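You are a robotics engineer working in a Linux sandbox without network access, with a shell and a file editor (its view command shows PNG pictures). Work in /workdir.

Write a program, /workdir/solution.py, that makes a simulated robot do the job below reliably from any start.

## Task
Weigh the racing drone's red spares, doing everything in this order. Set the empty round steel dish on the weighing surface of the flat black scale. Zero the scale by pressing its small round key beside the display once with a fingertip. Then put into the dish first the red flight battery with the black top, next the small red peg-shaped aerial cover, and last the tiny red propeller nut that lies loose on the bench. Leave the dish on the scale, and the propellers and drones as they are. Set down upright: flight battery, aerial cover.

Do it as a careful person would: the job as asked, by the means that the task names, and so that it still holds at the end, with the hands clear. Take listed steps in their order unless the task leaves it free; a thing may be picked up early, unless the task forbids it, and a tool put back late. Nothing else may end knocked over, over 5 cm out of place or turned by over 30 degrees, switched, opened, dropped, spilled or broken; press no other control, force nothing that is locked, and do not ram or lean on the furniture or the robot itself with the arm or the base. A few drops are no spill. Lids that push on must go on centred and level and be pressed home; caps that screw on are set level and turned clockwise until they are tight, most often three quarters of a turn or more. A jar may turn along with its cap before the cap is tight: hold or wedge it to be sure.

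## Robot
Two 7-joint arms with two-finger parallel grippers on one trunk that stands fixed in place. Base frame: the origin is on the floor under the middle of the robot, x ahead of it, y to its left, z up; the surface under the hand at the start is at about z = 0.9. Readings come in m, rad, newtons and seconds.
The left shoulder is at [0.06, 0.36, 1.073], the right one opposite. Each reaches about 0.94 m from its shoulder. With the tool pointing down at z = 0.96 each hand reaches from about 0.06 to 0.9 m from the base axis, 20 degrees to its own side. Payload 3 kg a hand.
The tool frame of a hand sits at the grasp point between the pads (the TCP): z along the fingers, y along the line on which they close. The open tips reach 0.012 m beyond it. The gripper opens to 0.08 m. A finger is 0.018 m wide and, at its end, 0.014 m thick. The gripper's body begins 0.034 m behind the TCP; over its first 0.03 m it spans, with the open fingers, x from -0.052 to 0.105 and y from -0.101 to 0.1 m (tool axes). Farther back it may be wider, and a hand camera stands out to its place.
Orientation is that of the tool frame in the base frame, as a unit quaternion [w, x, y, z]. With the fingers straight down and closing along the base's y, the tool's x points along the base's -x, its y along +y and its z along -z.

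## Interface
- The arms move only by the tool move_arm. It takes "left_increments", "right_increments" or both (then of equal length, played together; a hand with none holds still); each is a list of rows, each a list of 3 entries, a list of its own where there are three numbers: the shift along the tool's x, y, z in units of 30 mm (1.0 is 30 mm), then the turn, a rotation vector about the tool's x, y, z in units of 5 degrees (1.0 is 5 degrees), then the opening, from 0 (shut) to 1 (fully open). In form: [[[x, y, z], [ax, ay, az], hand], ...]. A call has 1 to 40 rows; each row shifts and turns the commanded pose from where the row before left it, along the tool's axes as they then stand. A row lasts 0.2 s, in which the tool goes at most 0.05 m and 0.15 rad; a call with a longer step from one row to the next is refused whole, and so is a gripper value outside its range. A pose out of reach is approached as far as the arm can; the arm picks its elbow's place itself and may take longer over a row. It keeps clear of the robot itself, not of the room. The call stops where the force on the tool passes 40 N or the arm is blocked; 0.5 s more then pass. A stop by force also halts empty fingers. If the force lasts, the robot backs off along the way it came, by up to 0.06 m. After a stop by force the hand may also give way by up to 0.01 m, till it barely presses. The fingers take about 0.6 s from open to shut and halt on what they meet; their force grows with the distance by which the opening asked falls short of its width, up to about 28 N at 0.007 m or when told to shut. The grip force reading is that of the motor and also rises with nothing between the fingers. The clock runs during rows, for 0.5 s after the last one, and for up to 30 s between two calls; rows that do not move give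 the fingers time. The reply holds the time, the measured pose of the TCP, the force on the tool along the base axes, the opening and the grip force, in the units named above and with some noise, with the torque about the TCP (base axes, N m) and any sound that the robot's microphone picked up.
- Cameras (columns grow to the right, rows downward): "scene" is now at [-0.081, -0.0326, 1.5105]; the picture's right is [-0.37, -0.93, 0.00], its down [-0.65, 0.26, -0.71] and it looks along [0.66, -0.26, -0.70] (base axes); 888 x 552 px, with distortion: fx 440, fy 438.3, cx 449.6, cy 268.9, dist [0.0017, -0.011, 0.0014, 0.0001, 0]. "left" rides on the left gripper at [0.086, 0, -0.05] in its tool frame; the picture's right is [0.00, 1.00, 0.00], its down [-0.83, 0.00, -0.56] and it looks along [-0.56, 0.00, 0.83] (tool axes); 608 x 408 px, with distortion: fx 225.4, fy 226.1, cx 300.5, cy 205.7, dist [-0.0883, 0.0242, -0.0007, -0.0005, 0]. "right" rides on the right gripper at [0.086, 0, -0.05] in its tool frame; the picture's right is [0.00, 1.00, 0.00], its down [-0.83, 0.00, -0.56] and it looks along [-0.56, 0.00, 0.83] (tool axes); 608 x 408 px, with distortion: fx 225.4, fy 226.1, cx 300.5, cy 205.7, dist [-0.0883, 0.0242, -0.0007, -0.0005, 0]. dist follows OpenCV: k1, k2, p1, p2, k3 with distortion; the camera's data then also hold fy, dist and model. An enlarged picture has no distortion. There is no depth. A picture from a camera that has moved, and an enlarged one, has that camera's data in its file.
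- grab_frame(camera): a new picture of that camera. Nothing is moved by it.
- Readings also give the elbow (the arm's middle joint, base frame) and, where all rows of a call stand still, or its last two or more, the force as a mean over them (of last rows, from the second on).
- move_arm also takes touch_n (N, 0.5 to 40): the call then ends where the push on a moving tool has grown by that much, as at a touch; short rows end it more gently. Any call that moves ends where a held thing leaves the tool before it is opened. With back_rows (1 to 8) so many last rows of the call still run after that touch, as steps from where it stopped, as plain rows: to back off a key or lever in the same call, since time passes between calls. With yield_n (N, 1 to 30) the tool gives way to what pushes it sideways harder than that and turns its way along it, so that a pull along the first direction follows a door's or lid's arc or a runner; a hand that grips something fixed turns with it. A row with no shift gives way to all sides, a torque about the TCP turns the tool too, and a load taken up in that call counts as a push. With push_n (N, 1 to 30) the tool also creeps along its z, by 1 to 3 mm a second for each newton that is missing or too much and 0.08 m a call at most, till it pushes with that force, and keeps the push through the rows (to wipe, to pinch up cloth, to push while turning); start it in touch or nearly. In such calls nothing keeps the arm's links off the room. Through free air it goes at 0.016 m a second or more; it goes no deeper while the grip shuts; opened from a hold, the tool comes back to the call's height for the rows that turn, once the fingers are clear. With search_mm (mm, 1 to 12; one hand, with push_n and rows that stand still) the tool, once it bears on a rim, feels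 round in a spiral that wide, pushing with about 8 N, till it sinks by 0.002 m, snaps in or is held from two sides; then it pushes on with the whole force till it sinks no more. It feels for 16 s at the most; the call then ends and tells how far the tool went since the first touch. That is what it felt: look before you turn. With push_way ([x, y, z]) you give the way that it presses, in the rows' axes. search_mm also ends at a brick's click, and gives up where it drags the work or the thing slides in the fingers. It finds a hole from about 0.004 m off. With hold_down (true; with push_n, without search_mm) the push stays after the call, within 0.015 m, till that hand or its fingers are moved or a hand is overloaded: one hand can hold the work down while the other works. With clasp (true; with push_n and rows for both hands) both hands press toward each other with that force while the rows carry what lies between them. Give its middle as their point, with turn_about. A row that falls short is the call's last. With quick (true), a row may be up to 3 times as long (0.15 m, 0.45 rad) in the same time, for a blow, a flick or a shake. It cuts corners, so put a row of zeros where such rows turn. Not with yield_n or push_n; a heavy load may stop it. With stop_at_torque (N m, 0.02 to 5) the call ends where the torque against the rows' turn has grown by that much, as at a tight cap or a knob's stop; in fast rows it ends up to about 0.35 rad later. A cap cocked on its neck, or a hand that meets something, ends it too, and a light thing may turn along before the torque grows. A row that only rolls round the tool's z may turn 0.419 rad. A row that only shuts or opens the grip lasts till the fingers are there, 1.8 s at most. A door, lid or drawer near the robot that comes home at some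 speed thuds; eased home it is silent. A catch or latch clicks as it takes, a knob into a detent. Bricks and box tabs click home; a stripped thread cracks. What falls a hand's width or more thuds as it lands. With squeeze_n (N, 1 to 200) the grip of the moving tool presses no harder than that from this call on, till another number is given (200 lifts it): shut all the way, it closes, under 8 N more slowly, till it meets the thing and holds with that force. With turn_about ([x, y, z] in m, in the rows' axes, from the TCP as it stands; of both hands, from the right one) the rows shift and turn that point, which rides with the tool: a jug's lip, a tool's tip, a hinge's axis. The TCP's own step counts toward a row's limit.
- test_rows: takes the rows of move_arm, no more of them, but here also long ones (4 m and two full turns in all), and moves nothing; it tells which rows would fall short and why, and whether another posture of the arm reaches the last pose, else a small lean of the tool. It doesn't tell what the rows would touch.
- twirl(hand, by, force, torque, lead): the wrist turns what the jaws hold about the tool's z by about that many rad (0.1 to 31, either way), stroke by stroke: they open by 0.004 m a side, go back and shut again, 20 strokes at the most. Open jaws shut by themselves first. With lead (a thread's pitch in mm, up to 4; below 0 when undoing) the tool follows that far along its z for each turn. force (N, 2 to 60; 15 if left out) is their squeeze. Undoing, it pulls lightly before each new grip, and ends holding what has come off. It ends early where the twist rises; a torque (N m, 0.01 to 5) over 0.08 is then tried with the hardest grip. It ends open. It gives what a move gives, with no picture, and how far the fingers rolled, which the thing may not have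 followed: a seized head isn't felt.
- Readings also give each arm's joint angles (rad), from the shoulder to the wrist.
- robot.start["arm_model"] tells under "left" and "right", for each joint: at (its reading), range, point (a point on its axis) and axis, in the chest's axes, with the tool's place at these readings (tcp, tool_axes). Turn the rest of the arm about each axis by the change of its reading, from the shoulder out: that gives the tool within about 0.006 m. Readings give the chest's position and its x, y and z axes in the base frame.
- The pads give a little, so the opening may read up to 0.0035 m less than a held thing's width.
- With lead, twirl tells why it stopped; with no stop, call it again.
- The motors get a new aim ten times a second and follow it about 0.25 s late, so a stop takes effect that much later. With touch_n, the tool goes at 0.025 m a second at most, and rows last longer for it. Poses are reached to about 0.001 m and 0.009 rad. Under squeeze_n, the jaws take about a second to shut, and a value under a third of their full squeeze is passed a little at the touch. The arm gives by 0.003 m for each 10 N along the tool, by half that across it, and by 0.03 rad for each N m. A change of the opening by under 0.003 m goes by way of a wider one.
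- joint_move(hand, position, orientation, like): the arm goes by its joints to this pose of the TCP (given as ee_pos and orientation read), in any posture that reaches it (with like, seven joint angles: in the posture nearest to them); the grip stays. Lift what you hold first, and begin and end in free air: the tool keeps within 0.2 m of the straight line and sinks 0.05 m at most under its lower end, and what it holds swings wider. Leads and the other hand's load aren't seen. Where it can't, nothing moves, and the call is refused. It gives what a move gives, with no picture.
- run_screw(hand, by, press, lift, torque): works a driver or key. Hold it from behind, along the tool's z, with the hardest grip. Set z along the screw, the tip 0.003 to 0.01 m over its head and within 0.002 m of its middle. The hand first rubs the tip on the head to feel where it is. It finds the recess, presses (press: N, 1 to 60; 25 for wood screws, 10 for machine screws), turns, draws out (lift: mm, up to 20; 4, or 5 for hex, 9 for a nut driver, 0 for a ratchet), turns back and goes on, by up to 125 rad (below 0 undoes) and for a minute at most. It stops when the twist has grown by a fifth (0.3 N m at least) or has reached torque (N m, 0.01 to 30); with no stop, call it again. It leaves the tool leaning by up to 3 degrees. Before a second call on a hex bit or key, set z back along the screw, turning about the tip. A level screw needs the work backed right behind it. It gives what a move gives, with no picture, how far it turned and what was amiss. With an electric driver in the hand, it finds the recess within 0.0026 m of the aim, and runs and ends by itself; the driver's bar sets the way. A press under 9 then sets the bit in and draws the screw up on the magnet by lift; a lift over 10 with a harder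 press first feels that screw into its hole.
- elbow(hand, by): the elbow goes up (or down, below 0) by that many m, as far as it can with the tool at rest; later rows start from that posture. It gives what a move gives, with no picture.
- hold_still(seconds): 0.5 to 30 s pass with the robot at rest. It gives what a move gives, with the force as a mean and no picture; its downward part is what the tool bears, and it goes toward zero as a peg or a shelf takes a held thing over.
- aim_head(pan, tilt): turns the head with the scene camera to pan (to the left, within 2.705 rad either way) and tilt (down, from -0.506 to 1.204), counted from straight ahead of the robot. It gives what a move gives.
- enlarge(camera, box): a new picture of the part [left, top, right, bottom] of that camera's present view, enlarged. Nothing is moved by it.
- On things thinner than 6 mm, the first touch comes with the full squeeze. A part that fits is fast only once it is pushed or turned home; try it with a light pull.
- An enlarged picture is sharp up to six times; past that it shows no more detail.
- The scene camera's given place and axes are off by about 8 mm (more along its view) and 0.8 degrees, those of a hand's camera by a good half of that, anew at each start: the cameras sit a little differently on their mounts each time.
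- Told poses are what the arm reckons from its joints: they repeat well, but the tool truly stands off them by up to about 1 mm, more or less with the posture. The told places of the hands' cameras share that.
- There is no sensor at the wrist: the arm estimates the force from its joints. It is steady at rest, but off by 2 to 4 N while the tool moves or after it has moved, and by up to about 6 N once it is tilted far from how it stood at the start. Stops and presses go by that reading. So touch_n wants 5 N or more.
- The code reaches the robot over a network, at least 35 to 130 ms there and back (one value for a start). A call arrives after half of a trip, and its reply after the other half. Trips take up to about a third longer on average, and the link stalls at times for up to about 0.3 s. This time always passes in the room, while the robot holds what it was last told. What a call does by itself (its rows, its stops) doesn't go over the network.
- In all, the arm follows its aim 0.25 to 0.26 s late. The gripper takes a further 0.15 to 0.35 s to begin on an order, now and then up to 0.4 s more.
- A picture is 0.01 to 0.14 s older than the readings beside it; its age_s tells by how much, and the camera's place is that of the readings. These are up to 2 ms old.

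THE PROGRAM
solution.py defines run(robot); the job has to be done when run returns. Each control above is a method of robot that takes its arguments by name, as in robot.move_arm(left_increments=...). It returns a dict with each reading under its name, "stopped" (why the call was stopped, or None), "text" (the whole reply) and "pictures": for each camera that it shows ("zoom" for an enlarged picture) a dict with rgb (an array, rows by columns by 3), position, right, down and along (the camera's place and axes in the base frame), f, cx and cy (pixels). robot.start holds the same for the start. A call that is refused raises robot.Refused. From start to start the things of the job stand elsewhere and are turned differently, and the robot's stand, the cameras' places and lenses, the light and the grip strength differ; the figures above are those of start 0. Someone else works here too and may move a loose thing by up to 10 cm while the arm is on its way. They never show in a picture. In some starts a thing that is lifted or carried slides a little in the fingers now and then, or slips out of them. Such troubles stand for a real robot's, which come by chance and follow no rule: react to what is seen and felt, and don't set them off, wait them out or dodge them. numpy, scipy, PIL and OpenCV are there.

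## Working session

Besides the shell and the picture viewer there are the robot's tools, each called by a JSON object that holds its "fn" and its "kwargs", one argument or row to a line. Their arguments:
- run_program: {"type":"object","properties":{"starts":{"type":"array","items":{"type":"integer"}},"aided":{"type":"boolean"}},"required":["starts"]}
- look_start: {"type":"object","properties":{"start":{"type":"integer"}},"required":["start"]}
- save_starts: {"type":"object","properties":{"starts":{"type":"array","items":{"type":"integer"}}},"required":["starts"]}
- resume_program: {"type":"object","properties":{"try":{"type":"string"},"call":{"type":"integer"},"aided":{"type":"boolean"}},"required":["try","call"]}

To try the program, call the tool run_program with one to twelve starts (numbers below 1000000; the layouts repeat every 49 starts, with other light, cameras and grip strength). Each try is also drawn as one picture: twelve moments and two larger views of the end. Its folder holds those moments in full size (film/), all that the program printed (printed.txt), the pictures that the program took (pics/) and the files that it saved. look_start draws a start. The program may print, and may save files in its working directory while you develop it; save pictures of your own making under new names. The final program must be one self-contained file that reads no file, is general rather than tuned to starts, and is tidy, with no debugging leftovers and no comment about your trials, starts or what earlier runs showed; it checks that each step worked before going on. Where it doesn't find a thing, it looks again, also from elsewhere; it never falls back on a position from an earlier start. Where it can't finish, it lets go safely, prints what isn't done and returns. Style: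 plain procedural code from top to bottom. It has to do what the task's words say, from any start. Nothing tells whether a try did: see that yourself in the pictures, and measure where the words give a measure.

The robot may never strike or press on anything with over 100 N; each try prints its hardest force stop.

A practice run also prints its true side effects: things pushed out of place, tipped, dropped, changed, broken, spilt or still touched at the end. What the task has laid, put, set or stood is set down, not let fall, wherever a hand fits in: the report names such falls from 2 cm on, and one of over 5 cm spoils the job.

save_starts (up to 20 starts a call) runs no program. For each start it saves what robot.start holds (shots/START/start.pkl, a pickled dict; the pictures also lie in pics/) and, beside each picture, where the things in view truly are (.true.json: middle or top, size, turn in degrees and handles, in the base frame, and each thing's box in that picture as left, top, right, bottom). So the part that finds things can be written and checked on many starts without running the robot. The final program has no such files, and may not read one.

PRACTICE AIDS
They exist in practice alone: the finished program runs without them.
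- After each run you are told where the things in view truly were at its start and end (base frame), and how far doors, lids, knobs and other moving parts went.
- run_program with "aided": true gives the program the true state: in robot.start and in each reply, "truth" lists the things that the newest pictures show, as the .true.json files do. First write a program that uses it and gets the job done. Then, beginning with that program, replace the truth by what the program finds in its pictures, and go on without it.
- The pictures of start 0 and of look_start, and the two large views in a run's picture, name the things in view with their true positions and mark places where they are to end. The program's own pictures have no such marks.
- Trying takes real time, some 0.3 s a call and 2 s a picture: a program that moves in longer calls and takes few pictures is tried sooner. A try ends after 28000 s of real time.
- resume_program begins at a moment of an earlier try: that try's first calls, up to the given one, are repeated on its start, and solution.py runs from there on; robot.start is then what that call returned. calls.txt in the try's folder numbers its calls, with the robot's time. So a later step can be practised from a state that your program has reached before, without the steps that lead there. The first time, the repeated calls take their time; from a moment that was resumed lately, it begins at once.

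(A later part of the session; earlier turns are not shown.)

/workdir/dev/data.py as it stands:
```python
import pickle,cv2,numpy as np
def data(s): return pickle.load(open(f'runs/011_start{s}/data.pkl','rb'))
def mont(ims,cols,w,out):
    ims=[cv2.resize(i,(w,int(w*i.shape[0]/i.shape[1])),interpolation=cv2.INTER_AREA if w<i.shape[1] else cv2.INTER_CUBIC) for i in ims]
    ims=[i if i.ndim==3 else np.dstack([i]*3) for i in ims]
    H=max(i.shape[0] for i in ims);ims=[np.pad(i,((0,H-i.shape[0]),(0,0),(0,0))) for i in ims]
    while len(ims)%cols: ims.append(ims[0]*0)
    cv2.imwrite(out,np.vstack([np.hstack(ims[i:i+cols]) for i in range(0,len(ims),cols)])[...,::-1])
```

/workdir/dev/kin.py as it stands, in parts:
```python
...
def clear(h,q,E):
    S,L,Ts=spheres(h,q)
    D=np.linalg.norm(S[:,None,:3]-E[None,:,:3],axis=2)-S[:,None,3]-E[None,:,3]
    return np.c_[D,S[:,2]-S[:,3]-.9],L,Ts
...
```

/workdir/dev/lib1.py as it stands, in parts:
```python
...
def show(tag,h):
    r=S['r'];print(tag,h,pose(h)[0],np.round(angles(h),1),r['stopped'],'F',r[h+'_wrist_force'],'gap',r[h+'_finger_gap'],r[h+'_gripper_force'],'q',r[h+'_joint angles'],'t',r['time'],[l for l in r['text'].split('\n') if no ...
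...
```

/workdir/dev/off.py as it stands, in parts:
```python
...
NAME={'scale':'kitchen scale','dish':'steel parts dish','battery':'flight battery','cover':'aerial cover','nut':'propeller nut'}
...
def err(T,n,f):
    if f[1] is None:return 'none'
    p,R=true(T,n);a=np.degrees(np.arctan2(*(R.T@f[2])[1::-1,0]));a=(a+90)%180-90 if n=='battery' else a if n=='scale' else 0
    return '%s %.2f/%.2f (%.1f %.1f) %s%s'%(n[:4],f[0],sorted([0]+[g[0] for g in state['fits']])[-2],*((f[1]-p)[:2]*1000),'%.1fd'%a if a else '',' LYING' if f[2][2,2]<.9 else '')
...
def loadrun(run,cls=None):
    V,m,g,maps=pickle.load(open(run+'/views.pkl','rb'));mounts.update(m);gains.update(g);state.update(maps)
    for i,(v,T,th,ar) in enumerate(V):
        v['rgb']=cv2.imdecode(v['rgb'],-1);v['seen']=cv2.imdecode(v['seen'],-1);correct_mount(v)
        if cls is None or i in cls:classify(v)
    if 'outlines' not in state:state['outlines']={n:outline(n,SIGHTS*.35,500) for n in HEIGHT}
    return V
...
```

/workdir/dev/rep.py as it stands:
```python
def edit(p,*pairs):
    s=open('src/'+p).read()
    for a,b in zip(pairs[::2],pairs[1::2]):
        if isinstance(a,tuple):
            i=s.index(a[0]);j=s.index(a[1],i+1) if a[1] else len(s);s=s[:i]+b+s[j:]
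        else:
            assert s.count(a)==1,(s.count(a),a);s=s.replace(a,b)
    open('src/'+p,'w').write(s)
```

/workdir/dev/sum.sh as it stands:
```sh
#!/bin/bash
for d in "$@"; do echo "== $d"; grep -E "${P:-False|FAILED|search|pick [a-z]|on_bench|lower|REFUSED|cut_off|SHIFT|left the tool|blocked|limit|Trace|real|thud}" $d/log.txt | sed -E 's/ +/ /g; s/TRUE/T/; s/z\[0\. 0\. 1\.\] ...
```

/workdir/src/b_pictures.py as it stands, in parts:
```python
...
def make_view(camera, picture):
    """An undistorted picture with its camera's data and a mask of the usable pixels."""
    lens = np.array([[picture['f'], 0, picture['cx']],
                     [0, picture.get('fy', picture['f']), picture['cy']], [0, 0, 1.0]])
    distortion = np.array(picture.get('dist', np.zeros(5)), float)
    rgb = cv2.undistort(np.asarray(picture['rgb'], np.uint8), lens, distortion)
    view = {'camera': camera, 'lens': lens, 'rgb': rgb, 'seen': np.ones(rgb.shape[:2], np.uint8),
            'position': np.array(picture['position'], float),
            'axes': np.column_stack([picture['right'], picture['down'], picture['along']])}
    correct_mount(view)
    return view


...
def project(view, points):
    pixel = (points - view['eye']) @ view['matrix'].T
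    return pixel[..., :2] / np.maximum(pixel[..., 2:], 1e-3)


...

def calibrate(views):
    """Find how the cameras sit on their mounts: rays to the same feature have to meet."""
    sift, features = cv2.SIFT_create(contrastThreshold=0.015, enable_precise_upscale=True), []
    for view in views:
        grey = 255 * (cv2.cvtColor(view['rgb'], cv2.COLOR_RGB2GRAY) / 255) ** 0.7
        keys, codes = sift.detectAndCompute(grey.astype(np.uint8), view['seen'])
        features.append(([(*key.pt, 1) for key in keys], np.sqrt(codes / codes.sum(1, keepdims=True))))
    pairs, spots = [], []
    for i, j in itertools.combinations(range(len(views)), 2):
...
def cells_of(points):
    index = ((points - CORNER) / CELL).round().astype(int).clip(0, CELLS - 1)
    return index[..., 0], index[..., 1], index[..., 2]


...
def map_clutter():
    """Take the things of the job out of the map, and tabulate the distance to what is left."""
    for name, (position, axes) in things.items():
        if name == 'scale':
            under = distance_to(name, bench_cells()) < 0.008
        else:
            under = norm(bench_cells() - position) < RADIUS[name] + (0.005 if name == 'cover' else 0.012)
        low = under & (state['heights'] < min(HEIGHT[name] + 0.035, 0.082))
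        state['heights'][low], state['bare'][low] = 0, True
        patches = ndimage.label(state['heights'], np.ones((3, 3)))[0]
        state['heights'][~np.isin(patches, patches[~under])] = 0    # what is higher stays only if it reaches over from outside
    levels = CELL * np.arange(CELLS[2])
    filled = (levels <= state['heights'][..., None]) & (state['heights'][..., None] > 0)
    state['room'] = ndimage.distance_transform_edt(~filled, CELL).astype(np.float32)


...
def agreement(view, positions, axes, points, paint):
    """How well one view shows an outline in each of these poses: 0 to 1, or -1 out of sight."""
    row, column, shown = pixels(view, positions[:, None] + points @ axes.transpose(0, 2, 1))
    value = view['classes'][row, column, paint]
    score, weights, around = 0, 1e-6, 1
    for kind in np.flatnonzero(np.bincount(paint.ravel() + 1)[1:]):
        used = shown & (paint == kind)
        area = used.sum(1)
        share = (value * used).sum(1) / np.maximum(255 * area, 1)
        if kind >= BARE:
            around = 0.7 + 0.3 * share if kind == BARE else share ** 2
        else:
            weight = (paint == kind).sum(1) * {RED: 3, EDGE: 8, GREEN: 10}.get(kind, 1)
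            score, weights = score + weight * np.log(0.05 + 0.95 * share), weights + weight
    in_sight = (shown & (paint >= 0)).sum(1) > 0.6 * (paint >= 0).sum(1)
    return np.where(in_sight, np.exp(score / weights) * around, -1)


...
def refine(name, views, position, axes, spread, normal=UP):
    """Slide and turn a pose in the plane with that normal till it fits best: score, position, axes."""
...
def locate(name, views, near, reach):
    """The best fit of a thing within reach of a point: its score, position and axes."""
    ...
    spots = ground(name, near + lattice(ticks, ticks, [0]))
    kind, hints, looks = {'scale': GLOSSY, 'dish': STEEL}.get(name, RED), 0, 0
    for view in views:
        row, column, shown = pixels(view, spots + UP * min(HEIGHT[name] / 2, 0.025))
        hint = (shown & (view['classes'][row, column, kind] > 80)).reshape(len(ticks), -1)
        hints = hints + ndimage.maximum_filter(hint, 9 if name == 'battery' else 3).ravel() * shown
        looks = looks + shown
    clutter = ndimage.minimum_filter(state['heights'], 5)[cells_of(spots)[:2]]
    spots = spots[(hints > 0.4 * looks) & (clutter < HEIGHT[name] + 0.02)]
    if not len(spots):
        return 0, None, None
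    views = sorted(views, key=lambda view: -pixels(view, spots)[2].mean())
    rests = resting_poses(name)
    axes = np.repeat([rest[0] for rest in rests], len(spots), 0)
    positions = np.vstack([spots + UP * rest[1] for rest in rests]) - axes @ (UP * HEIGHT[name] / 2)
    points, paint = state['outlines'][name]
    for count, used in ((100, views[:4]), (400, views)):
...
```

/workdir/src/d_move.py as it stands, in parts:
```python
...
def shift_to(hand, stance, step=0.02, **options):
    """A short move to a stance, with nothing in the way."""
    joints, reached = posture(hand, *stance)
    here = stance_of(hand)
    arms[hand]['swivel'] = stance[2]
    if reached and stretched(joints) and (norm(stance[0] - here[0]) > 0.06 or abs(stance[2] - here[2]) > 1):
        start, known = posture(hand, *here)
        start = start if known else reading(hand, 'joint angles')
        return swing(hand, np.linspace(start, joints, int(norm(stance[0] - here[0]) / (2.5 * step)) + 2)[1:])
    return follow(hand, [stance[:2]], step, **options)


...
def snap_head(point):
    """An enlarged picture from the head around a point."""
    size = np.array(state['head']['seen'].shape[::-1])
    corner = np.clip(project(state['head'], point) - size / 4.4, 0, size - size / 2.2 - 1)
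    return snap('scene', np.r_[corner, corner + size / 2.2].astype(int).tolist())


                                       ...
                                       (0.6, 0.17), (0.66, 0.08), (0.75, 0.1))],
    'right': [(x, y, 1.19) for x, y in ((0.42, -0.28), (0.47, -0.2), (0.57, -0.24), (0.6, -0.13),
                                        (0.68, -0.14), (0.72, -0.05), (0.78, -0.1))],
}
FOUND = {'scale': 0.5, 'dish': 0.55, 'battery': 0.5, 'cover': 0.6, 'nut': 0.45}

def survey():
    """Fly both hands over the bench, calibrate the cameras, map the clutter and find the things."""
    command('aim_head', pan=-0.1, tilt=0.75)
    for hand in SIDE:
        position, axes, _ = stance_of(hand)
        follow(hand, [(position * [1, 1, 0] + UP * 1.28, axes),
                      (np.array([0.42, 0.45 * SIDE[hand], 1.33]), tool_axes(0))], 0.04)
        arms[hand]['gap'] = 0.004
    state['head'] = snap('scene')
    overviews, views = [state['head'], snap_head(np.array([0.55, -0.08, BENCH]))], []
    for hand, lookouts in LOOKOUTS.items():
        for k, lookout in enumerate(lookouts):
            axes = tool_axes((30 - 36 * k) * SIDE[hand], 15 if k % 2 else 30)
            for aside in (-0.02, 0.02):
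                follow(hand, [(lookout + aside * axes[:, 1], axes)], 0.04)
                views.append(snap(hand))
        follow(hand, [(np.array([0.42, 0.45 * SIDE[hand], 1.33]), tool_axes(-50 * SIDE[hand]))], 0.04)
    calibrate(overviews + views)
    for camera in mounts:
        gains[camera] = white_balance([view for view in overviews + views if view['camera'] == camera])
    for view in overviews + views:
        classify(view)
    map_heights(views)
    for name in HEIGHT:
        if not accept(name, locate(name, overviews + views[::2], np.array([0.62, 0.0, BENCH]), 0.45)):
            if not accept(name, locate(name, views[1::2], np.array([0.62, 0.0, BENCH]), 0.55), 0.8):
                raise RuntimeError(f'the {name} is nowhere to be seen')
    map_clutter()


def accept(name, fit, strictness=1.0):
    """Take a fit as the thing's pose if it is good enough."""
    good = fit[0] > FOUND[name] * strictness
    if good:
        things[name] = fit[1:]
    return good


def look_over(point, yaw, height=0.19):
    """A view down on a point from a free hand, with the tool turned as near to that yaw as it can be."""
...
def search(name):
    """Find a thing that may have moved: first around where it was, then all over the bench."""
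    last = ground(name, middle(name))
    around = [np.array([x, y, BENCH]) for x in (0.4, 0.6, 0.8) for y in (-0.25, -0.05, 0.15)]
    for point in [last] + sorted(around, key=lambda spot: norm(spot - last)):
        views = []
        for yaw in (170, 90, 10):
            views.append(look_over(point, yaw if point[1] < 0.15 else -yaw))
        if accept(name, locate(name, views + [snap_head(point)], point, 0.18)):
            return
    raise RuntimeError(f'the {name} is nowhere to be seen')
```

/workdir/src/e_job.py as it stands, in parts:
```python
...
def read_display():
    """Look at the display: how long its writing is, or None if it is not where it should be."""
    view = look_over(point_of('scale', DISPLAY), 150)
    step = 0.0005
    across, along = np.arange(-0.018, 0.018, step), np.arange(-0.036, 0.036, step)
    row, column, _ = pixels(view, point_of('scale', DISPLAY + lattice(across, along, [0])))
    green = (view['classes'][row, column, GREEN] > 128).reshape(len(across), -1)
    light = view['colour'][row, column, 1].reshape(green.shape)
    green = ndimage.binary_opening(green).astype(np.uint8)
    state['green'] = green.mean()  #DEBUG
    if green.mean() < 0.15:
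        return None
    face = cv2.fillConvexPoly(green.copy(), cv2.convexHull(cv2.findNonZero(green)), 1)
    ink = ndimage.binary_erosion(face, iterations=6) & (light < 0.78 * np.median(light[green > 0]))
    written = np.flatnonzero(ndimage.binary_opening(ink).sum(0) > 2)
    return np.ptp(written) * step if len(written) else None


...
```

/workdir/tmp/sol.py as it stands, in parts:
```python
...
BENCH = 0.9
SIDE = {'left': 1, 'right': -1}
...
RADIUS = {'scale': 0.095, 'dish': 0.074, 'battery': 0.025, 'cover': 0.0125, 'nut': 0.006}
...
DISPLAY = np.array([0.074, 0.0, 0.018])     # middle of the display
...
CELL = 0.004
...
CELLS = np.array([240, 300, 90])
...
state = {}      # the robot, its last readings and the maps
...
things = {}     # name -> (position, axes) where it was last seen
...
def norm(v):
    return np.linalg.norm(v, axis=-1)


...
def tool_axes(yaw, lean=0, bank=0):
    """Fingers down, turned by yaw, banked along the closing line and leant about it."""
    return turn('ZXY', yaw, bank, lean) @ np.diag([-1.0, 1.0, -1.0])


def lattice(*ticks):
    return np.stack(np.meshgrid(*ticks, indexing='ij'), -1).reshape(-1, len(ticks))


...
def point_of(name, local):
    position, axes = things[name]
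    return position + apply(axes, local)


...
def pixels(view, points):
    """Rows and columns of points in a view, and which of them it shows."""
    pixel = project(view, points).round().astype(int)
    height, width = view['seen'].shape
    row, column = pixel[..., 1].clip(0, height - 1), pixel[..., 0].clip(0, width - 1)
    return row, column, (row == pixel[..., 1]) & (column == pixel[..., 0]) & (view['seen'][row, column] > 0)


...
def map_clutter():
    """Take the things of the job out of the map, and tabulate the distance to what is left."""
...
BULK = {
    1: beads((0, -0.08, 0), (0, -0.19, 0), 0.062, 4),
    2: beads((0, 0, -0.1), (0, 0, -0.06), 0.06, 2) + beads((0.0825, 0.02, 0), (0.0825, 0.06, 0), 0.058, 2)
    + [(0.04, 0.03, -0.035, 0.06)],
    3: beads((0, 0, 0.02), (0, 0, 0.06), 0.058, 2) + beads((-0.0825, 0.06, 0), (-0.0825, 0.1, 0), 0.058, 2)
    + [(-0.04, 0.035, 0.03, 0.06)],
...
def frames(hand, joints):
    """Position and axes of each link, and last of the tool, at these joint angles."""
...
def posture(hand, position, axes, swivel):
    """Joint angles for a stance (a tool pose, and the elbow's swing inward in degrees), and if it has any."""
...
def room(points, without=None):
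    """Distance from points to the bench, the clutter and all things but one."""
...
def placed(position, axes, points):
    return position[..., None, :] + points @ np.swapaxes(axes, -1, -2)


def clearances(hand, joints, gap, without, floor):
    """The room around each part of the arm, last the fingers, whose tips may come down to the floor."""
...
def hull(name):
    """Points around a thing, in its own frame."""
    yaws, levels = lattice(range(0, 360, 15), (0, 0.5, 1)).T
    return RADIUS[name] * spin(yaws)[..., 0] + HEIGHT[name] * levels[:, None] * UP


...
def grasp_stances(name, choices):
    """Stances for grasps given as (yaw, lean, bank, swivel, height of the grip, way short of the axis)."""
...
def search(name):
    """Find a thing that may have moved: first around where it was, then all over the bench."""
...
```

View /workdir/tmp/a.png

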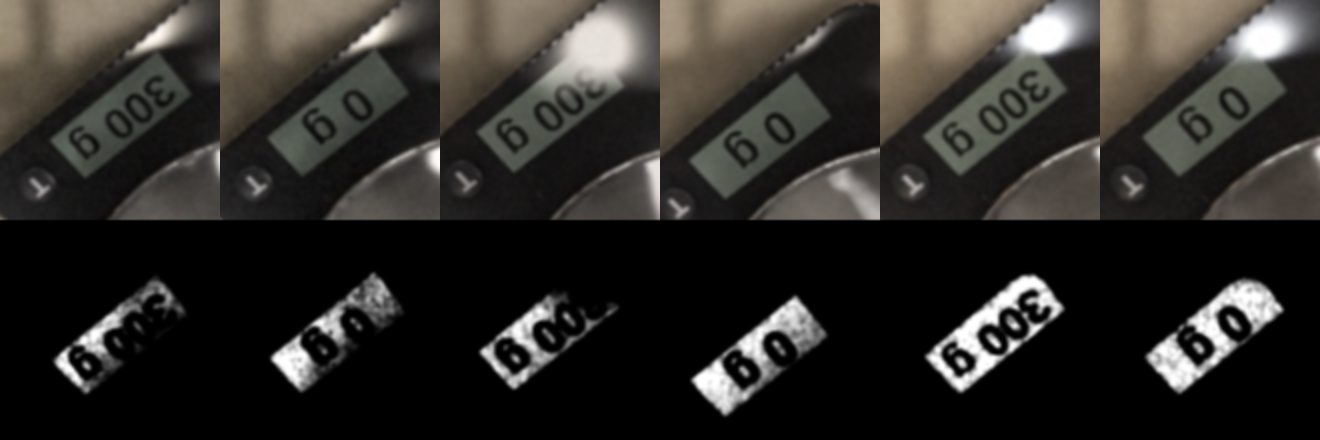

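```bash
cd /workdir && cat > dev/d2.py <<'E'
from off import *
import re
def rd(view):
    step = 0.0005
    across, along = np.arange(-0.018, 0.018, step), np.arange(-0.036, 0.036, step)
    row, column, _ = pixels(view, point_of('scale', DISPLAY + lattice(across, along, [0])))
    patch = view['colour'][row, column].reshape(len(across), -1, 3)
    r, g, b = cv2.split(cv2.GaussianBlur(patch, (0, 0), 2))
    green = ndimage.binary_opening((g > r + 1) & (g > b + 3), iterations=2).astype(np.uint8)
    if green.mean() < 0.15: return green.mean(),None,np.vstack([patch[...,1]*2,green*255,green*0])
    face = cv2.fillConvexPoly(green.copy(), cv2.convexHull(cv2.findNonZero(green)), 1)
    light=patch[...,1]
    ink = ndimage.binary_erosion(face, iterations=6) & (light < 0.75 * ndimage.grey_closing(light, 11))
    written = np.flatnonzero(ndimage.binary_opening(ink).sum(0) > 2)
    return green.mean(),np.ptp(written) * step if len(written) else None,np.vstack([patch[...,1]*2,green*255,ink*255])
ims=[];out=[]
for r in sorted(glob.glob('runs/01[3-5]_*')+glob.glob('runs/020_*')):
    try:L=open(f'{r}/log.txt').read().split('\n')
    except:continue
    ids=[int(re.search(r'view (\d+)',L[i-1])[1]) for i,l in enumerate(L) if 'read_display' in l]
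    if not ids:continue
    V=loadrun(r,ids)
    for i in ids[:2]:
        things.update(V[i][2]);g,w,im=rd(V[i][0]);out.append('%.2f/%s'%(g,w and round(w,4)));ims.append(im.clip(0,255).astype(np.uint8))
print(*out)
ims+= [ims[0]*0]*(-len(ims)%10)
cv2.imwrite('tmp/a.png',np.vstack([np.hstack(ims[i:i+10]) for i in range(0,len(ims),10)]))
E
python dev/d2.py; grep -h "accept -> dish" runs/01[45]_*/log.txt runs/020_*/log.txt | grep 0.939 | sed -E 's/ +/ /g; s/z\[.*TRUE//; s/yaw.*//; s/accept -> dish//' | paste - - | cut -c1-140
```

```text
0.61/0.0495 0.62/0.0295 0.60/0.049 0.60/0.0295 0.62/0.0485 0.62/0.0295 0.53/0.049 0.52/0.029 0.64/0.049 0.62/0.0295 0.47/0.046 0.39/0.0345 0.61/0.049 0.59/0.029 0.60/0.049 0.58/0.029 0.51/0.0485 0.51/0.029
 160  True 0.65 [0.333 0.008 0.939]  [0.332, 0.008, 0.939] 	 163  True 0.61 [0.334 0.01 0.939]  [0.332, 0.008, 0.939] 
 180  True 0.59 [0.333 0.009 0.939]  [0.332, 0.008, 0.939] 	 156  False 0.55 [0.338 0.061 0.939]  [0.337, 0.061, 0.939] 
 173  True 0.59 [0.337 0.062 0.939]  [0.337, 0.061, 0.939] 	 223  True 0.60 [0.338 0.063 0.939]  [0.337, 0.061, 0.939] 
 242  True 0.57 [0.339 0.062 0.939]  [0.337, 0.061, 0.939] 	 383  True 0.50 [0.344 0.068 0.939]  [0.344, 0.064, 0.939] 
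 246  True 0.64 [0.435 0.053 0.939]  [0.434, 0.057, 0.939] 	 159  True 0.59 [0.434 0.106 0.939]  [0.434, 0.11, 0.939] 
 262  True 0.61 [0.436 0.108 0.939]  [0.434, 0.11, 0.939] 	 279  True 0.60 [0.436 0.108 0.939]  [0.433, 0.11, 0.939] 
 150  True 0.62 [0.437 0.002 0.939]  [0.435, 0.005, 0.939] 	 155  True 0.60 [0.439 0.005 0.939]  [0.435, 0.005, 0.939] 
 172  True 0.59 [0.439 0.004 0.939]  [0.435, 0.005, 0.939] 	 323  True 0.52 [0.442 0.006 0.939]  [0.44, 0.006, 0.939] 
 158  False 0.54 [0.336 0.057 0.939]  [0.337, 0.06, 0.939] 	 176  True 0.60 [0.337 0.058 0.939]  [0.337, 0.06, 0.939] 
 184  True 0.56 [0.337 0.059 0.939]  [0.337, 0.06, 0.939] 	 201  True 0.55 [0.337 0.058 0.939]  [0.337, 0.06, 0.939] 
 167  True 0.60 [0.335 0.054 0.939]  [0.334, 0.057, 0.939] 	 172  True 0.59 [0.337 0.055 0.939]  [0.334, 0.057, 0.939] 
 189  True 0.58 [0.336 0.054 0.939]  [0.334, 0.057, 0.939] 	 152  True 0.58 [0.382 0.005 0.939]  [0.384, 0.008, 0.939] 
 157  True 0.61 [0.384 0.007 0.939]  [0.384, 0.008, 0.939] 	 174  True 0.58 [0.384 0.007 0.939]  [0.384, 0.008, 0.939] 
 316  True 0.50 [0.383 0.007 0.939]  [0.384, 0.008, 0.939] 	 149  True 0.62 [0.335 0.014 0.939]  [0.333, 0.01, 0.939] 
 399  True 0.49 [0.334 0.011 0.939]  [0.333, 0.01, 0.939] 	 158  False 0.55 [0.333 0.063 0.939]  [0.335, 0.062, 0.939] 
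 176  True 0.59 [0.335 0.062 0.939]  [0.335, 0.062, 0.939] 	 338  True 0.51 [0.337 0.063 0.939]  [0.335, 0.062, 0.939] 
 152  True 0.63 [0.432 0.109 0.939]  [0.431, 0.109, 0.939] 	 356  True 0.53 [0.432 0.107 0.939]  [0.431, 0.109, 0.939] 
 154  True 0.57 [0.334 0.06 0.939]  [0.337, 0.063, 0.939] 	 160  True 0.62 [0.334 0.06 0.939]  [0.333, 0.059, 0.939] 
 322  True 0.51 [0.336 0.057 0.939]  [0.333, 0.059, 0.939] 	 157  True 0.57 [0.426 0.059 0.939]  [0.427, 0.061, 0.939] 
 212  True 0.64 [0.429 0.057 0.939]  [0.427, 0.061, 0.939] 	 216  True 0.63 [0.429 0.057 0.939]  [0.427, 0.061, 0.939] 
 235  True 0.74 [0.458 0.013 0.939]  [0.457, 0.017, 0.939] 	 362  True 0.73 [0.457 0.012 0.939]  [0.457, 0.017, 0.939] 
 366  True 0.72 [0.458 0.012 0.939]  [0.457, 0.017, 0.939] 	 385  True 0.64 [0.44 0.053 0.939]  [0.438, 0.057, 0.939] 
 992  True 0.51 [0.468 0.061 0.939]  [0.444, 0.059, 0.939] 	 226  True 0.65 [0.436 0.062 0.939]  [0.435, 0.059, 0.939] 
 426  True 0.52 [0.437 0.059 0.939]  [0.435, 0.06, 0.939] 	 150  True 0.60 [0.435 0.011 0.939]  [0.433, 0.009, 0.939] 
 353  True 0.50 [0.461 0.009 0.939]  [0.433, 0.009, 0.939] 	 158  True 0.57 [0.332 0.062 0.939]  [0.336, 0.064, 0.939] 
 366  True 0.48 [0.337 0.065 0.939]  [0.336, 0.064, 0.939] 	
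```

View /workdir/tmp/a.png

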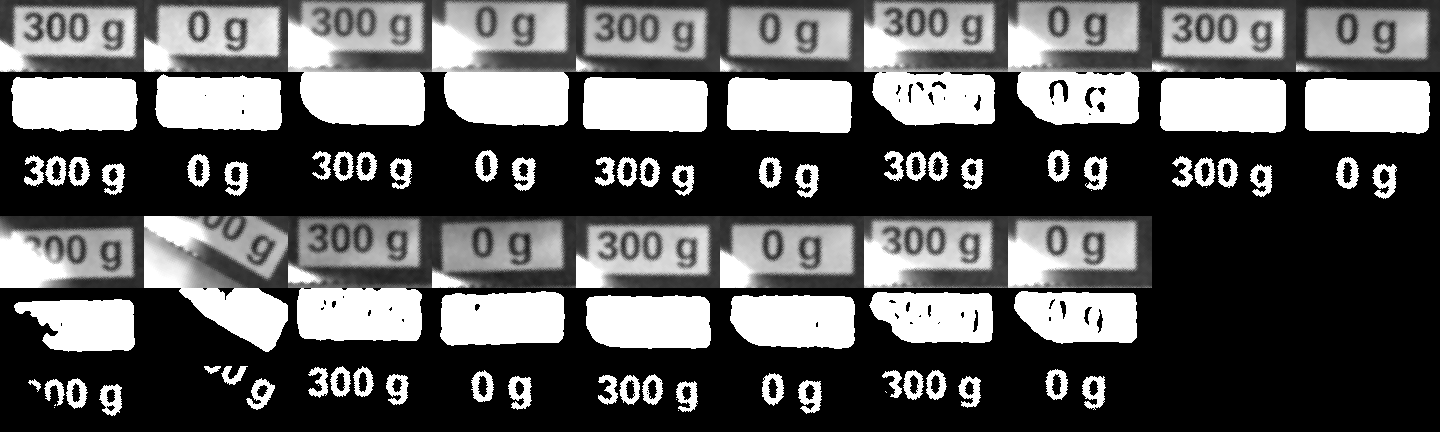

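```bash
cd /workdir && grep -h SHIFT runs/01[3-5]_*/log.txt runs/020_*/log.txt | grep -v nut | sed -E 's/ +/ /g' | awk '{print}' | cut -c1-90 | head -30; cat > dev/m4.py <<'E'
from off import *
ims=[]
for r in ['020_start15','020_start4','015_start3','015_start0']:
    V=loadrun('runs/'+r,[]);things.update(V[30][2]);map_clutter()
    H=state['heights'];known=state['bare']|(H>0)
    D=ndimage.distance_transform_edt(~known,CELL)
    im=cv2.applyColorMap((255*np.clip(H/.25,0,1)**.5).astype(np.uint8),cv2.COLORMAP_TURBO);im[H==0]=(200,200,200);im[(H==0)&state['bare']]=255;im[D>.03]=(90,90,90)
    ims.append(cv2.resize(im,None,fx=2,fy=2,interpolation=0)[::-1,::-1])
cv2.imwrite('tmp/map.png',np.vstack([np.hstack(ims[:2]),np.hstack(ims[2:])]))
E
python dev/m4.py
```

```text
 136 SHIFT steel parts dish [0.371, -0.267, 0.921] [0.373, -0.266, 0.935] 4
 138 SHIFT steel parts dish [0.373, -0.266, 0.935] [0.355, -0.01, 1.089] 4
 146 SHIFT steel parts dish [0.355, -0.01, 1.089] [0.331, 0.009, 0.959] 4
 150 SHIFT steel parts dish [0.332, 0.009, 0.959] [0.332, 0.008, 0.94] 1
 196 SHIFT flight battery [0.542, -0.265, 0.939] [0.542, -0.265, 0.96] 0
 197 SHIFT flight battery [0.542, -0.265, 0.96] [0.322, -0.017, 0.997] 0
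 206 SHIFT flight battery [0.322, -0.017, 0.997] [0.322, -0.016, 0.971] 0
 239 SHIFT aerial cover [0.827, -0.026, 0.915] [0.829, -0.025, 0.924] 1
 240 SHIFT aerial cover [0.829, -0.025, 0.924] [0.83, -0.024, 0.935] 1
 240 SHIFT aerial cover [0.83, -0.024, 0.935] [0.836, -0.021, 0.982] 4
 242 SHIFT aerial cover [0.836, -0.021, 0.982] [0.839, -0.019, 1.031] 8
 243 SHIFT aerial cover [0.839, -0.019, 1.031] [0.768, 0.042, 1.04] 7
 245 SHIFT aerial cover [0.768, 0.042, 1.04] [0.686, 0.081, 1.047] 7
 246 SHIFT aerial cover [0.686, 0.081, 1.047] [0.6, 0.101, 1.05] 7
 247 SHIFT aerial cover [0.6, 0.101, 1.05] [0.511, 0.1, 1.048] 6
 249 SHIFT aerial cover [0.511, 0.1, 1.048] [0.423, 0.08, 1.043] 4
 250 SHIFT aerial cover [0.423, 0.08, 1.043] [0.339, 0.045, 1.032] 0
 252 SHIFT aerial cover [0.339, 0.045, 1.032] [0.338, 0.044, 0.971] 0
 254 SHIFT aerial cover [0.338, 0.044, 0.972] [0.338, 0.044, 0.947] 0
 139 SHIFT steel parts dish [0.37, -0.219, 0.921] [0.369, -0.217, 0.937] 3
 140 SHIFT steel parts dish [0.369, -0.217, 0.937] [0.336, 0.061, 0.961] 2
 146 SHIFT steel parts dish [0.336, 0.061, 0.961] [0.337, 0.061, 0.939] 0
 257 SHIFT flight battery [0.526, -0.232, 0.94] [0.525, -0.233, 0.959] 0
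 259 SHIFT flight battery [0.525, -0.233, 0.959] [0.323, 0.034, 0.997] 0
 267 SHIFT flight battery [0.323, 0.033, 0.997] [0.323, 0.034, 0.972] 0
 299 SHIFT aerial cover [0.827, 0.024, 0.915] [0.828, 0.025, 0.924] 1
 300 SHIFT aerial cover [0.828, 0.025, 0.924] [0.83, 0.026, 0.935] 1
 300 SHIFT aerial cover [0.83, 0.026, 0.935] [0.835, 0.028, 0.976] 4
 302 SHIFT aerial cover [0.835, 0.028, 0.976] [0.839, 0.03, 1.016] 6
 303 SHIFT aerial cover [0.839, 0.03, 1.016] [0.84, 0.031, 1.056] 9
```

View /workdir/tmp/map.png

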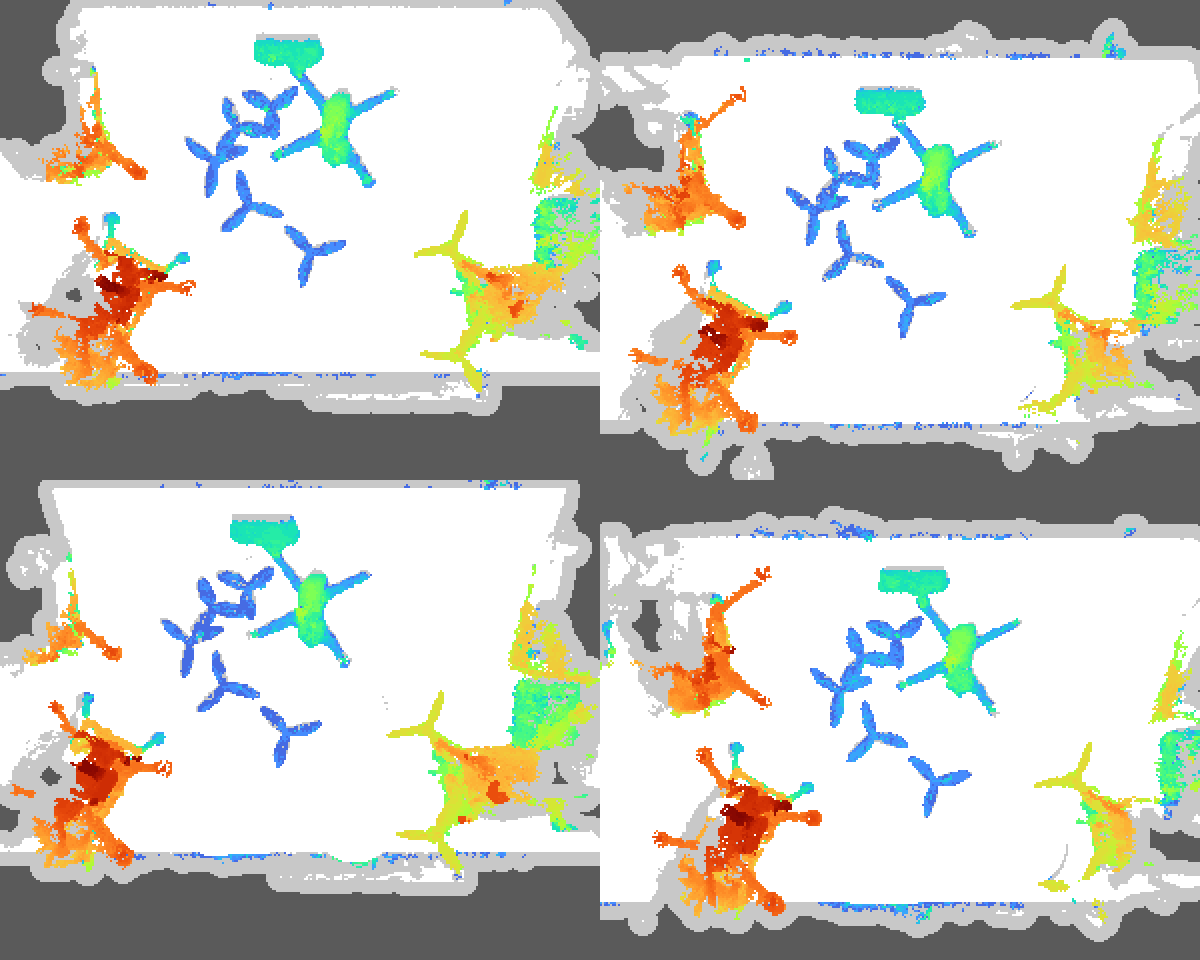

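```bash
cd /workdir && cat > tmp/e.py <<'E'
import sys;sys.path.insert(0,'dev')
from rep import edit
edit('b_pictures.py',
'''    levels = CELL * np.arange(CELLS[2])
''','''    unseen = ndimage.distance_transform_edt(~state['bare'] & (state['heights'] == 0), CELL) > 0.014
    front_edge = np.flatnonzero(state['bare'].mean(1) > 0.6)[0]
    unseen[:front_edge + 15] = False
    state['heights'][unseen] = 0.3      # what stands on the bench but could not be measured counts as tall
    levels = CELL * np.arange(CELLS[2])
''',
'''            'position': np.array(picture['position'], float),''',
'''            'enough': 0.6, 'position': np.array(picture['position'], float),''',
"> 0.6 * (paint >= 0).sum(1)","> view['enough'] * (paint >= 0).sum(1)",
'''def calibrate(views):''','''def mask_load(name, view):
    """A copy of a view without the things that stand on this one; less of it then has to show."""
    view = dict(view, seen=view['seen'].copy())
    for other, (foot, _) in things.items():
        if foot[2] > things[name][0][2] + 0.01 and norm(foot - things[name][0]) < RADIUS[name]:
            corners = project(view, point_of(other, 1.1 * hull(other))).astype(np.int32)
            cv2.fillConvexPoly(view['seen'], cv2.convexHull(corners), 0)
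            view['enough'] = 0.15
    return view


def calibrate(views):''')
edit('d_move.py',
"""    'right': [(x, y, 1.19) for x, y in ((0.42, -0.28), (0.47, -0.2), (0.57, -0.24), (0.6, -0.13),
                                        (0.68, -0.14), (0.72, -0.05), (0.78, -0.1))],""",
"""    'right': [(x, y, 1.19) for x, y in ((0.32, -0.32), (0.34, -0.24), (0.42, -0.28), (0.47, -0.2), (0.57, -0.24),
                                        (0.6, -0.13), (0.68, -0.14), (0.72, -0.05), (0.78, -0.1))],""",
"tool_axes((30 - 36 * k) * SIDE[hand]","tool_axes((30 - 216 * k / (len(lookouts) - 1)) * SIDE[hand]",
("        views = []\n        for yaw in (170","    raise RuntimeError(f'the {name} is nowhere to be seen')\n\n\n"),
'''        views = [look_over(point, yaw if point[1] < 0.15 else -yaw) for yaw in (170, 90, 10)] + [snap_head(point)]
        if accept(name, locate(name, [mask_load(name, view) for view in views], point, 0.18)):
            return
''',
"'dish': 0.55,","'dish': 0.53,")
edit('e_job.py',
("    green = (view['classes']","    written = np.flat"),
'''    colour = view['colour'][row, column].reshape(len(across), -1, 3)
    r, g, b = cv2.split(cv2.GaussianBlur(colour, (0, 0), 2))
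    green = ndimage.binary_opening((g > r + 1) & (g > b + 3), iterations=2).astype(np.uint8)
    state['green'] = green.mean()  #DEBUG
    if green.mean() < 0.3:
        return None
    face = ndimage.binary_erosion(cv2.fillConvexPoly(green, cv2.convexHull(cv2.findNonZero(green)), 1), iterations=6)
    ink = face & (colour[..., 1] < 0.75 * ndimage.grey_closing(colour[..., 1], 11))
''')
E
python tmp/e.py; cat > dev/d3.py <<'E'
from off import *
import re
for r in sorted(glob.glob('runs/015_*')+glob.glob('runs/020_*')):
    L=open(f'{r}/log.txt').read().split('\n')
    k=[i for i,l in enumerate(L) if 'accept -> dish' in l]
    if not k:continue
    ids=[int(re.search(r'view (\d+)',l)[1]) for l in L[:k[-1]] if 'snap' in l][-3:]
    ks=[i for i,l in enumerate(L) if 'search scale' in l]
    sid=[[int(re.search(r'view (\d+)',l)[1]) for l in L[i:] if 'snap' in l][:4] for i in ks]
    V=loadrun(r,ids+sum(sid,[]));things.clear();things.update(V[ids[-1]][2]);T=V[ids[-1]][1]
    vs=[mask_load('dish',V[i][0]) for i in ids];p=np.array(T[NAME['dish']]['centre'])
    f=locate('dish',vs,things['dish'][0],.03);g=refine('dish',vs,*things['dish'],.004)
    print(r,'%.2f'%f[0],(f[1]-p)[:2],'refine %.2f'%g[0],(g[1]-p)[:2],'off',[round(refine('dish',vs,things['dish'][0]+d,np.eye(3),.004)[0],2) for d in ([.03,0,0],[-.03,0,0],[0,.03,0],[0,-.03,0])])
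    for s in sid[:2]:
        things.update(V[s[0]][2]);f=locate('scale',[mask_load('scale',V[i][0]) for i in s],things['scale'][0],.18);print('   ',err(V[s[-1]][1],'scale',f))
E
python dev/d3.py 2>&1 | sed 's/np.float64//g'
```

```text
runs/015_start0 0.50 [0.001 0.001] refine 0.50 [0.002 0.   ] off [(0.56), (0.51), (0.46), (0.46)]
runs/015_start10 0.56 [0.023 0.002] refine 0.54 [0.002 0.001] off [(0.56), (0.49), (0.51), (0.47)]
Traceback (most recent call last):
  File "/workdir/dev/d3.py", line 12, in <module>
    f=locate('dish',vs,things['dish'][0],.03);g=refine('dish',vs,*things['dish'],.004)
                       ~~~~~~^^^^^^^^
KeyError: 'dish'
```

```bash
cd /workdir; cat > dev/d3.py <<'E'
from off import *
import re
for r in ['runs/020_start12','runs/020_start15']:
    L=open(f'{r}/log.txt').read().split('\n')
    ks=[i for i,l in enumerate(L) if 'search scale' in l]
    sid=[[int(re.search(r'view (\d+)',l)[1]) for l in L[i:] if 'snap' in l][:4] for i in ks]
    V=loadrun(r,sum(sid,[]))
    for s in sid[:3]:
        things.update(V[s[0]][2]);f=locate('scale',[mask_load('scale',V[i][0]) for i in s],things['scale'][0],.18);print('   ',err(V[s[-1]][1],'scale',f))
E
python dev/d3.py; dev/sum.sh runs/020_start12 | grep -v SHIFT | awk '$1>500' | cut -c1-150 | head -40
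```

```text
    scal 0.31/0.29 (-192.0 -59.9) -177.9d
    scal 0.34/0.32 (-190.0 -87.5) 178.6d
    scal 0.34/0.29 (-179.4 -53.0) 164.1d
    scal 0.32/0.26 (-179.7 -52.0) 165.1d
== runs/020_start12
 510 lower [180 262 251 223 169 103 58 16]
 522 accept -> battery False 0.42 [0.415 0.033 0.969]  yaw 53 T [0.416, 0.033, 0.971] yaw -122.0 tilt 0 foot 0.932
 522 search battery
 536 pick cover l [0.9228, 0.0242, 0.9256] y142 l62 b-1 s79 [76 5 4 4 30 26 3 6]
 555 #318 j l [0.8759, 0.3671, 1.1918] y105 l42 b-40 s24 sw32 q4 1.25 gap 0.0409 F [-2.7, 0.9, 6.4] stopped (left hand): the force on the tool passed 
 558 #320 j l [0.9051, 0.3175, 1.1856] y117 l50 b-35 s34 sw41 q4 1.16 gap 0.0378 F [2.8, -2.0, 0.0] stopped (left hand): the force on the tool passed 
 561 #323 j l [0.9427, 0.1829, 1.1415] y133 l60 b-26 s57 sw64 q4 0.98 gap 0.0418 F [2.5, -5.6, -2.3] stopped (left hand): the force on the tool passed
 561 travel -> FAILED l [0.923, 0.0242, 1.0087] y143 l67 b-3 s79
 561 pick -> False
 561 search cover
 589 pick cover l [0.9218, 0.0255, 0.926] y142 l61 b-1 s77 [78 9 6 10 34 29 4 7]
 623 #374 m l [0.9215, 0.0199, 0.9397] y142 l62 b-2 s77 sw65 q4 0.66 gap 0.0378 F [1.8, 0.2, -0.9] stopped in row 7 (left hand): the arm was blocked (
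 625 pick -> False
 625 search cover
 656 pick cover l [0.9216, 0.026, 0.9253] y141 l60 b0 s81 [77 6 6 8 35 29 4 7]
 688 #428 m l [0.9231, 0.0229, 0.9654] y141 l63 b-0 s81 sw47 q4 0.69 gap 0.0378 F [0.9, 0.3, 0.0] stopped in row 11 (left hand): the arm was blocked (
 691 #431 m l [0.9221, 0.0173, 0.9685] y140 l63 b-1 s81 sw47 q4 0.67 gap 0.0378 F [1.7, 0.3, 1.1] stopped in row 3 (left hand): the arm was blocked (f
 693 pick -> False
 693 search cover
 694 #434 j l [0.9232, 0.0264, 0.9598] y141 l63 b-1 s81 sw46 q4 0.69 gap 0.0378 F [1.8, -0.6, 0.3] stopped (left hand): the arm was blocked (forearm o
 726 pick cover l [0.9216, 0.0256, 0.9254] y142 l61 b-2 s77 [78 9 6 10 34 28 4 7]
 763 pick -> False
 763 search cover
 794 pick cover l [0.9219, 0.0258, 0.9255] y139 l61 b-2 s81 [78 7 6 7 34 28 3 7]
 831 #545 m l [0.9216, 0.0222, 0.947] y139 l62 b-3 s81 sw48 q4 0.67 gap 0.0378 F [1.6, -1.2, 0.5] stopped in row 6 (left hand): the arm was blocked (f
 833 pick -> False
 833 search cover
 865 pick cover l [0.9213, 0.0259, 0.9236] y140 l59 b-3 s80 [77 7 6 8 34 29 3 4]
 919 lower [149 141 121 97 93 39 2 0]
 930 pick nut r [0.4776, -0.0783, 0.9141] y-90 l8 b0 s0 [180 262 228 111 96 53 16 6]
 965 lower [180 268 244 154 87 42 8 6]
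 1000 real 939 cpu 82
```

```bash
cd /workdir && cat > tmp/e.py <<'E'
import sys;sys.path.insert(0,'dev')
from rep import edit
edit('b_pictures.py',"(hints > 0.4 * looks)","(hints >= 0.41 * looks)")
edit('d_move.py',"(norm(stance[0] - here[0]) > 0.06 or abs(stance[2] - here[2]) > 1)","(norm(stance[0] - here[0]) > 0.06 or abs(stance[2]) > 20)")
E
python tmp/e.py; python dev/d3.py; cat > dev/m5.py <<'E'
from off import *
for r in ['015_start12','020_start12','020_start15','014_start25']:
    V=loadrun('runs/'+r,[]);things.clear();things.update(V[30][2]);map_clutter();print(r,things['cover'][0])
    things['cover']=(np.array([.927,.024,.9]),np.eye(3))
    for c in ([163,53,12,84,.026,.0065],[162,55,12,84,.026,.0065],[141,58,-9,85,.026,.006]):
        st=grasp_stances('cover',np.array([c],float));q=posture('left',*st)[0]
        sp=np.array(BULK[7]);P=placed(*frames('left',q)[7],sp[:,:3])[0];d=room(P,'cover')-sp[:,3];k=d.argmin()
        print('  ',np.round(1000*clearances('left',q,.036,'cover',BENCH))[0],sp[k],P[k],'bench %.4f'%(P[:,2]-sp[:,3]-.9).min())
    i,j,_=cells_of(np.array([.35,.283,1]));print('  ',(state['heights'][i-1:i+2,j-8:j+5].max(0)*1000).astype(int))
E
python dev/m5.py
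```

```text
    scal 0.89/0.33 (1.2 -1.0) -0.9d
    scal 0.59/0.33 (1.3 -1.5) 1.1d
    scal 0.59/0.34 (0.4 0.1) -0.0d
    scal 0.77/0.32 (0.4 -4.4) 4.4d
015_start12 [0.926 0.023 0.9  ]
   [76.  8.  6. 35. 28. 37.  5.  6.] [-0.047 -0.012 -0.053  0.006] [0.856 0.057 0.914] bench 0.0085
   [77.  7.  8. 37. 23. 34.  4.  6.] [-0.047 -0.012 -0.053  0.006] [0.857 0.057 0.912] bench 0.0061
   [76.  8.  7. 31. 30. 21.  4.  2.] [-0.047  0.012 -0.053  0.006] [0.862 0.064 0.91 ] bench 0.0039
   [  0   0   0 144 164 160 176 176 176 176 164 164 164]
020_start12 [0.926 0.021 0.9  ]
   [78.  7.  8. 36. 26. 42. -1.  6.] [-0.047  0.012 -0.053  0.006] [0.849 0.034 0.919] bench 0.0085
   [79.  9. 10. 37. 21. 38. -3.  6.] [-0.047  0.012 -0.053  0.006] [0.85  0.035 0.917] bench 0.0061
   [78.  7.  9. 32. 29. 21.  4.  2.] [-0.047  0.012 -0.053  0.006] [0.862 0.064 0.91 ] bench 0.0039
   [  0   0   0 136 164 160 172 176 176 172 168 164 160]
020_start15 [0.927 0.024 0.9  ]
   [78.  7.  5. 36. 26. 29. -5.  3.] [ 0.    -0.008 -0.052  0.021] [0.885 0.051 0.952] bench 0.0085
   [80.  9.  7. 37. 21. 26. -6.  4.] [ 0.     0.008 -0.052  0.021] [0.88  0.038 0.953] bench 0.0061
   [ 79.   7.   6.  31.  28.  20. -10.  -1.] [ 0.     0.008 -0.052  0.021] [0.881 0.046 0.949] bench 0.0039
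   [  8   8   8 168 168 160 164 172 172 172 132 160 156]Traceback (most recent call last):
  File "/workdir/dev/m5.py", line 3, in <module>
    V=loadrun('runs/'+r,[]);things.clear();things.update(V[30][2]);map_clutter();print(r,things['cover'][0])
  File "/workdir/dev/off.py", line 36, in loadrun
    V,m,g,maps=pickle.load(open(run+'/views.pkl','rb'));mounts.update(m);gains.update(g);state.update(maps)
                           ~~~~^^^^^^^^^^^^^^^^^^^^^^^
FileNotFoundError: [Errno 2] No such file or directory: 'runs/014_start25/views.pkl'
```

```bash
cd /workdir && cat > dev/m6.py <<'E'
from off import *
ims=[]
for r in ['015_start12','020_start12','020_start15','020_start35','015_start3','020_start4']:
    V=loadrun('runs/'+r,[]);things.clear();things.update(V[30][2]);map_clutter();H=state['heights']
    i,j,_=cells_of(things['cover'][0]);H=H[i-30:i+12,j-20:j+22]
    im=cv2.applyColorMap((255*np.clip(H/.048,0,1)).astype(np.uint8),cv2.COLORMAP_TURBO);im[H==0]=255;im[30,20]=0
    ims.append(cv2.resize(im,None,fx=5,fy=5,interpolation=0)[::-1,::-1])
cv2.imwrite('tmp/map.png',np.hstack(ims))
E
python dev/m6.py
```

```text
(no output)
```

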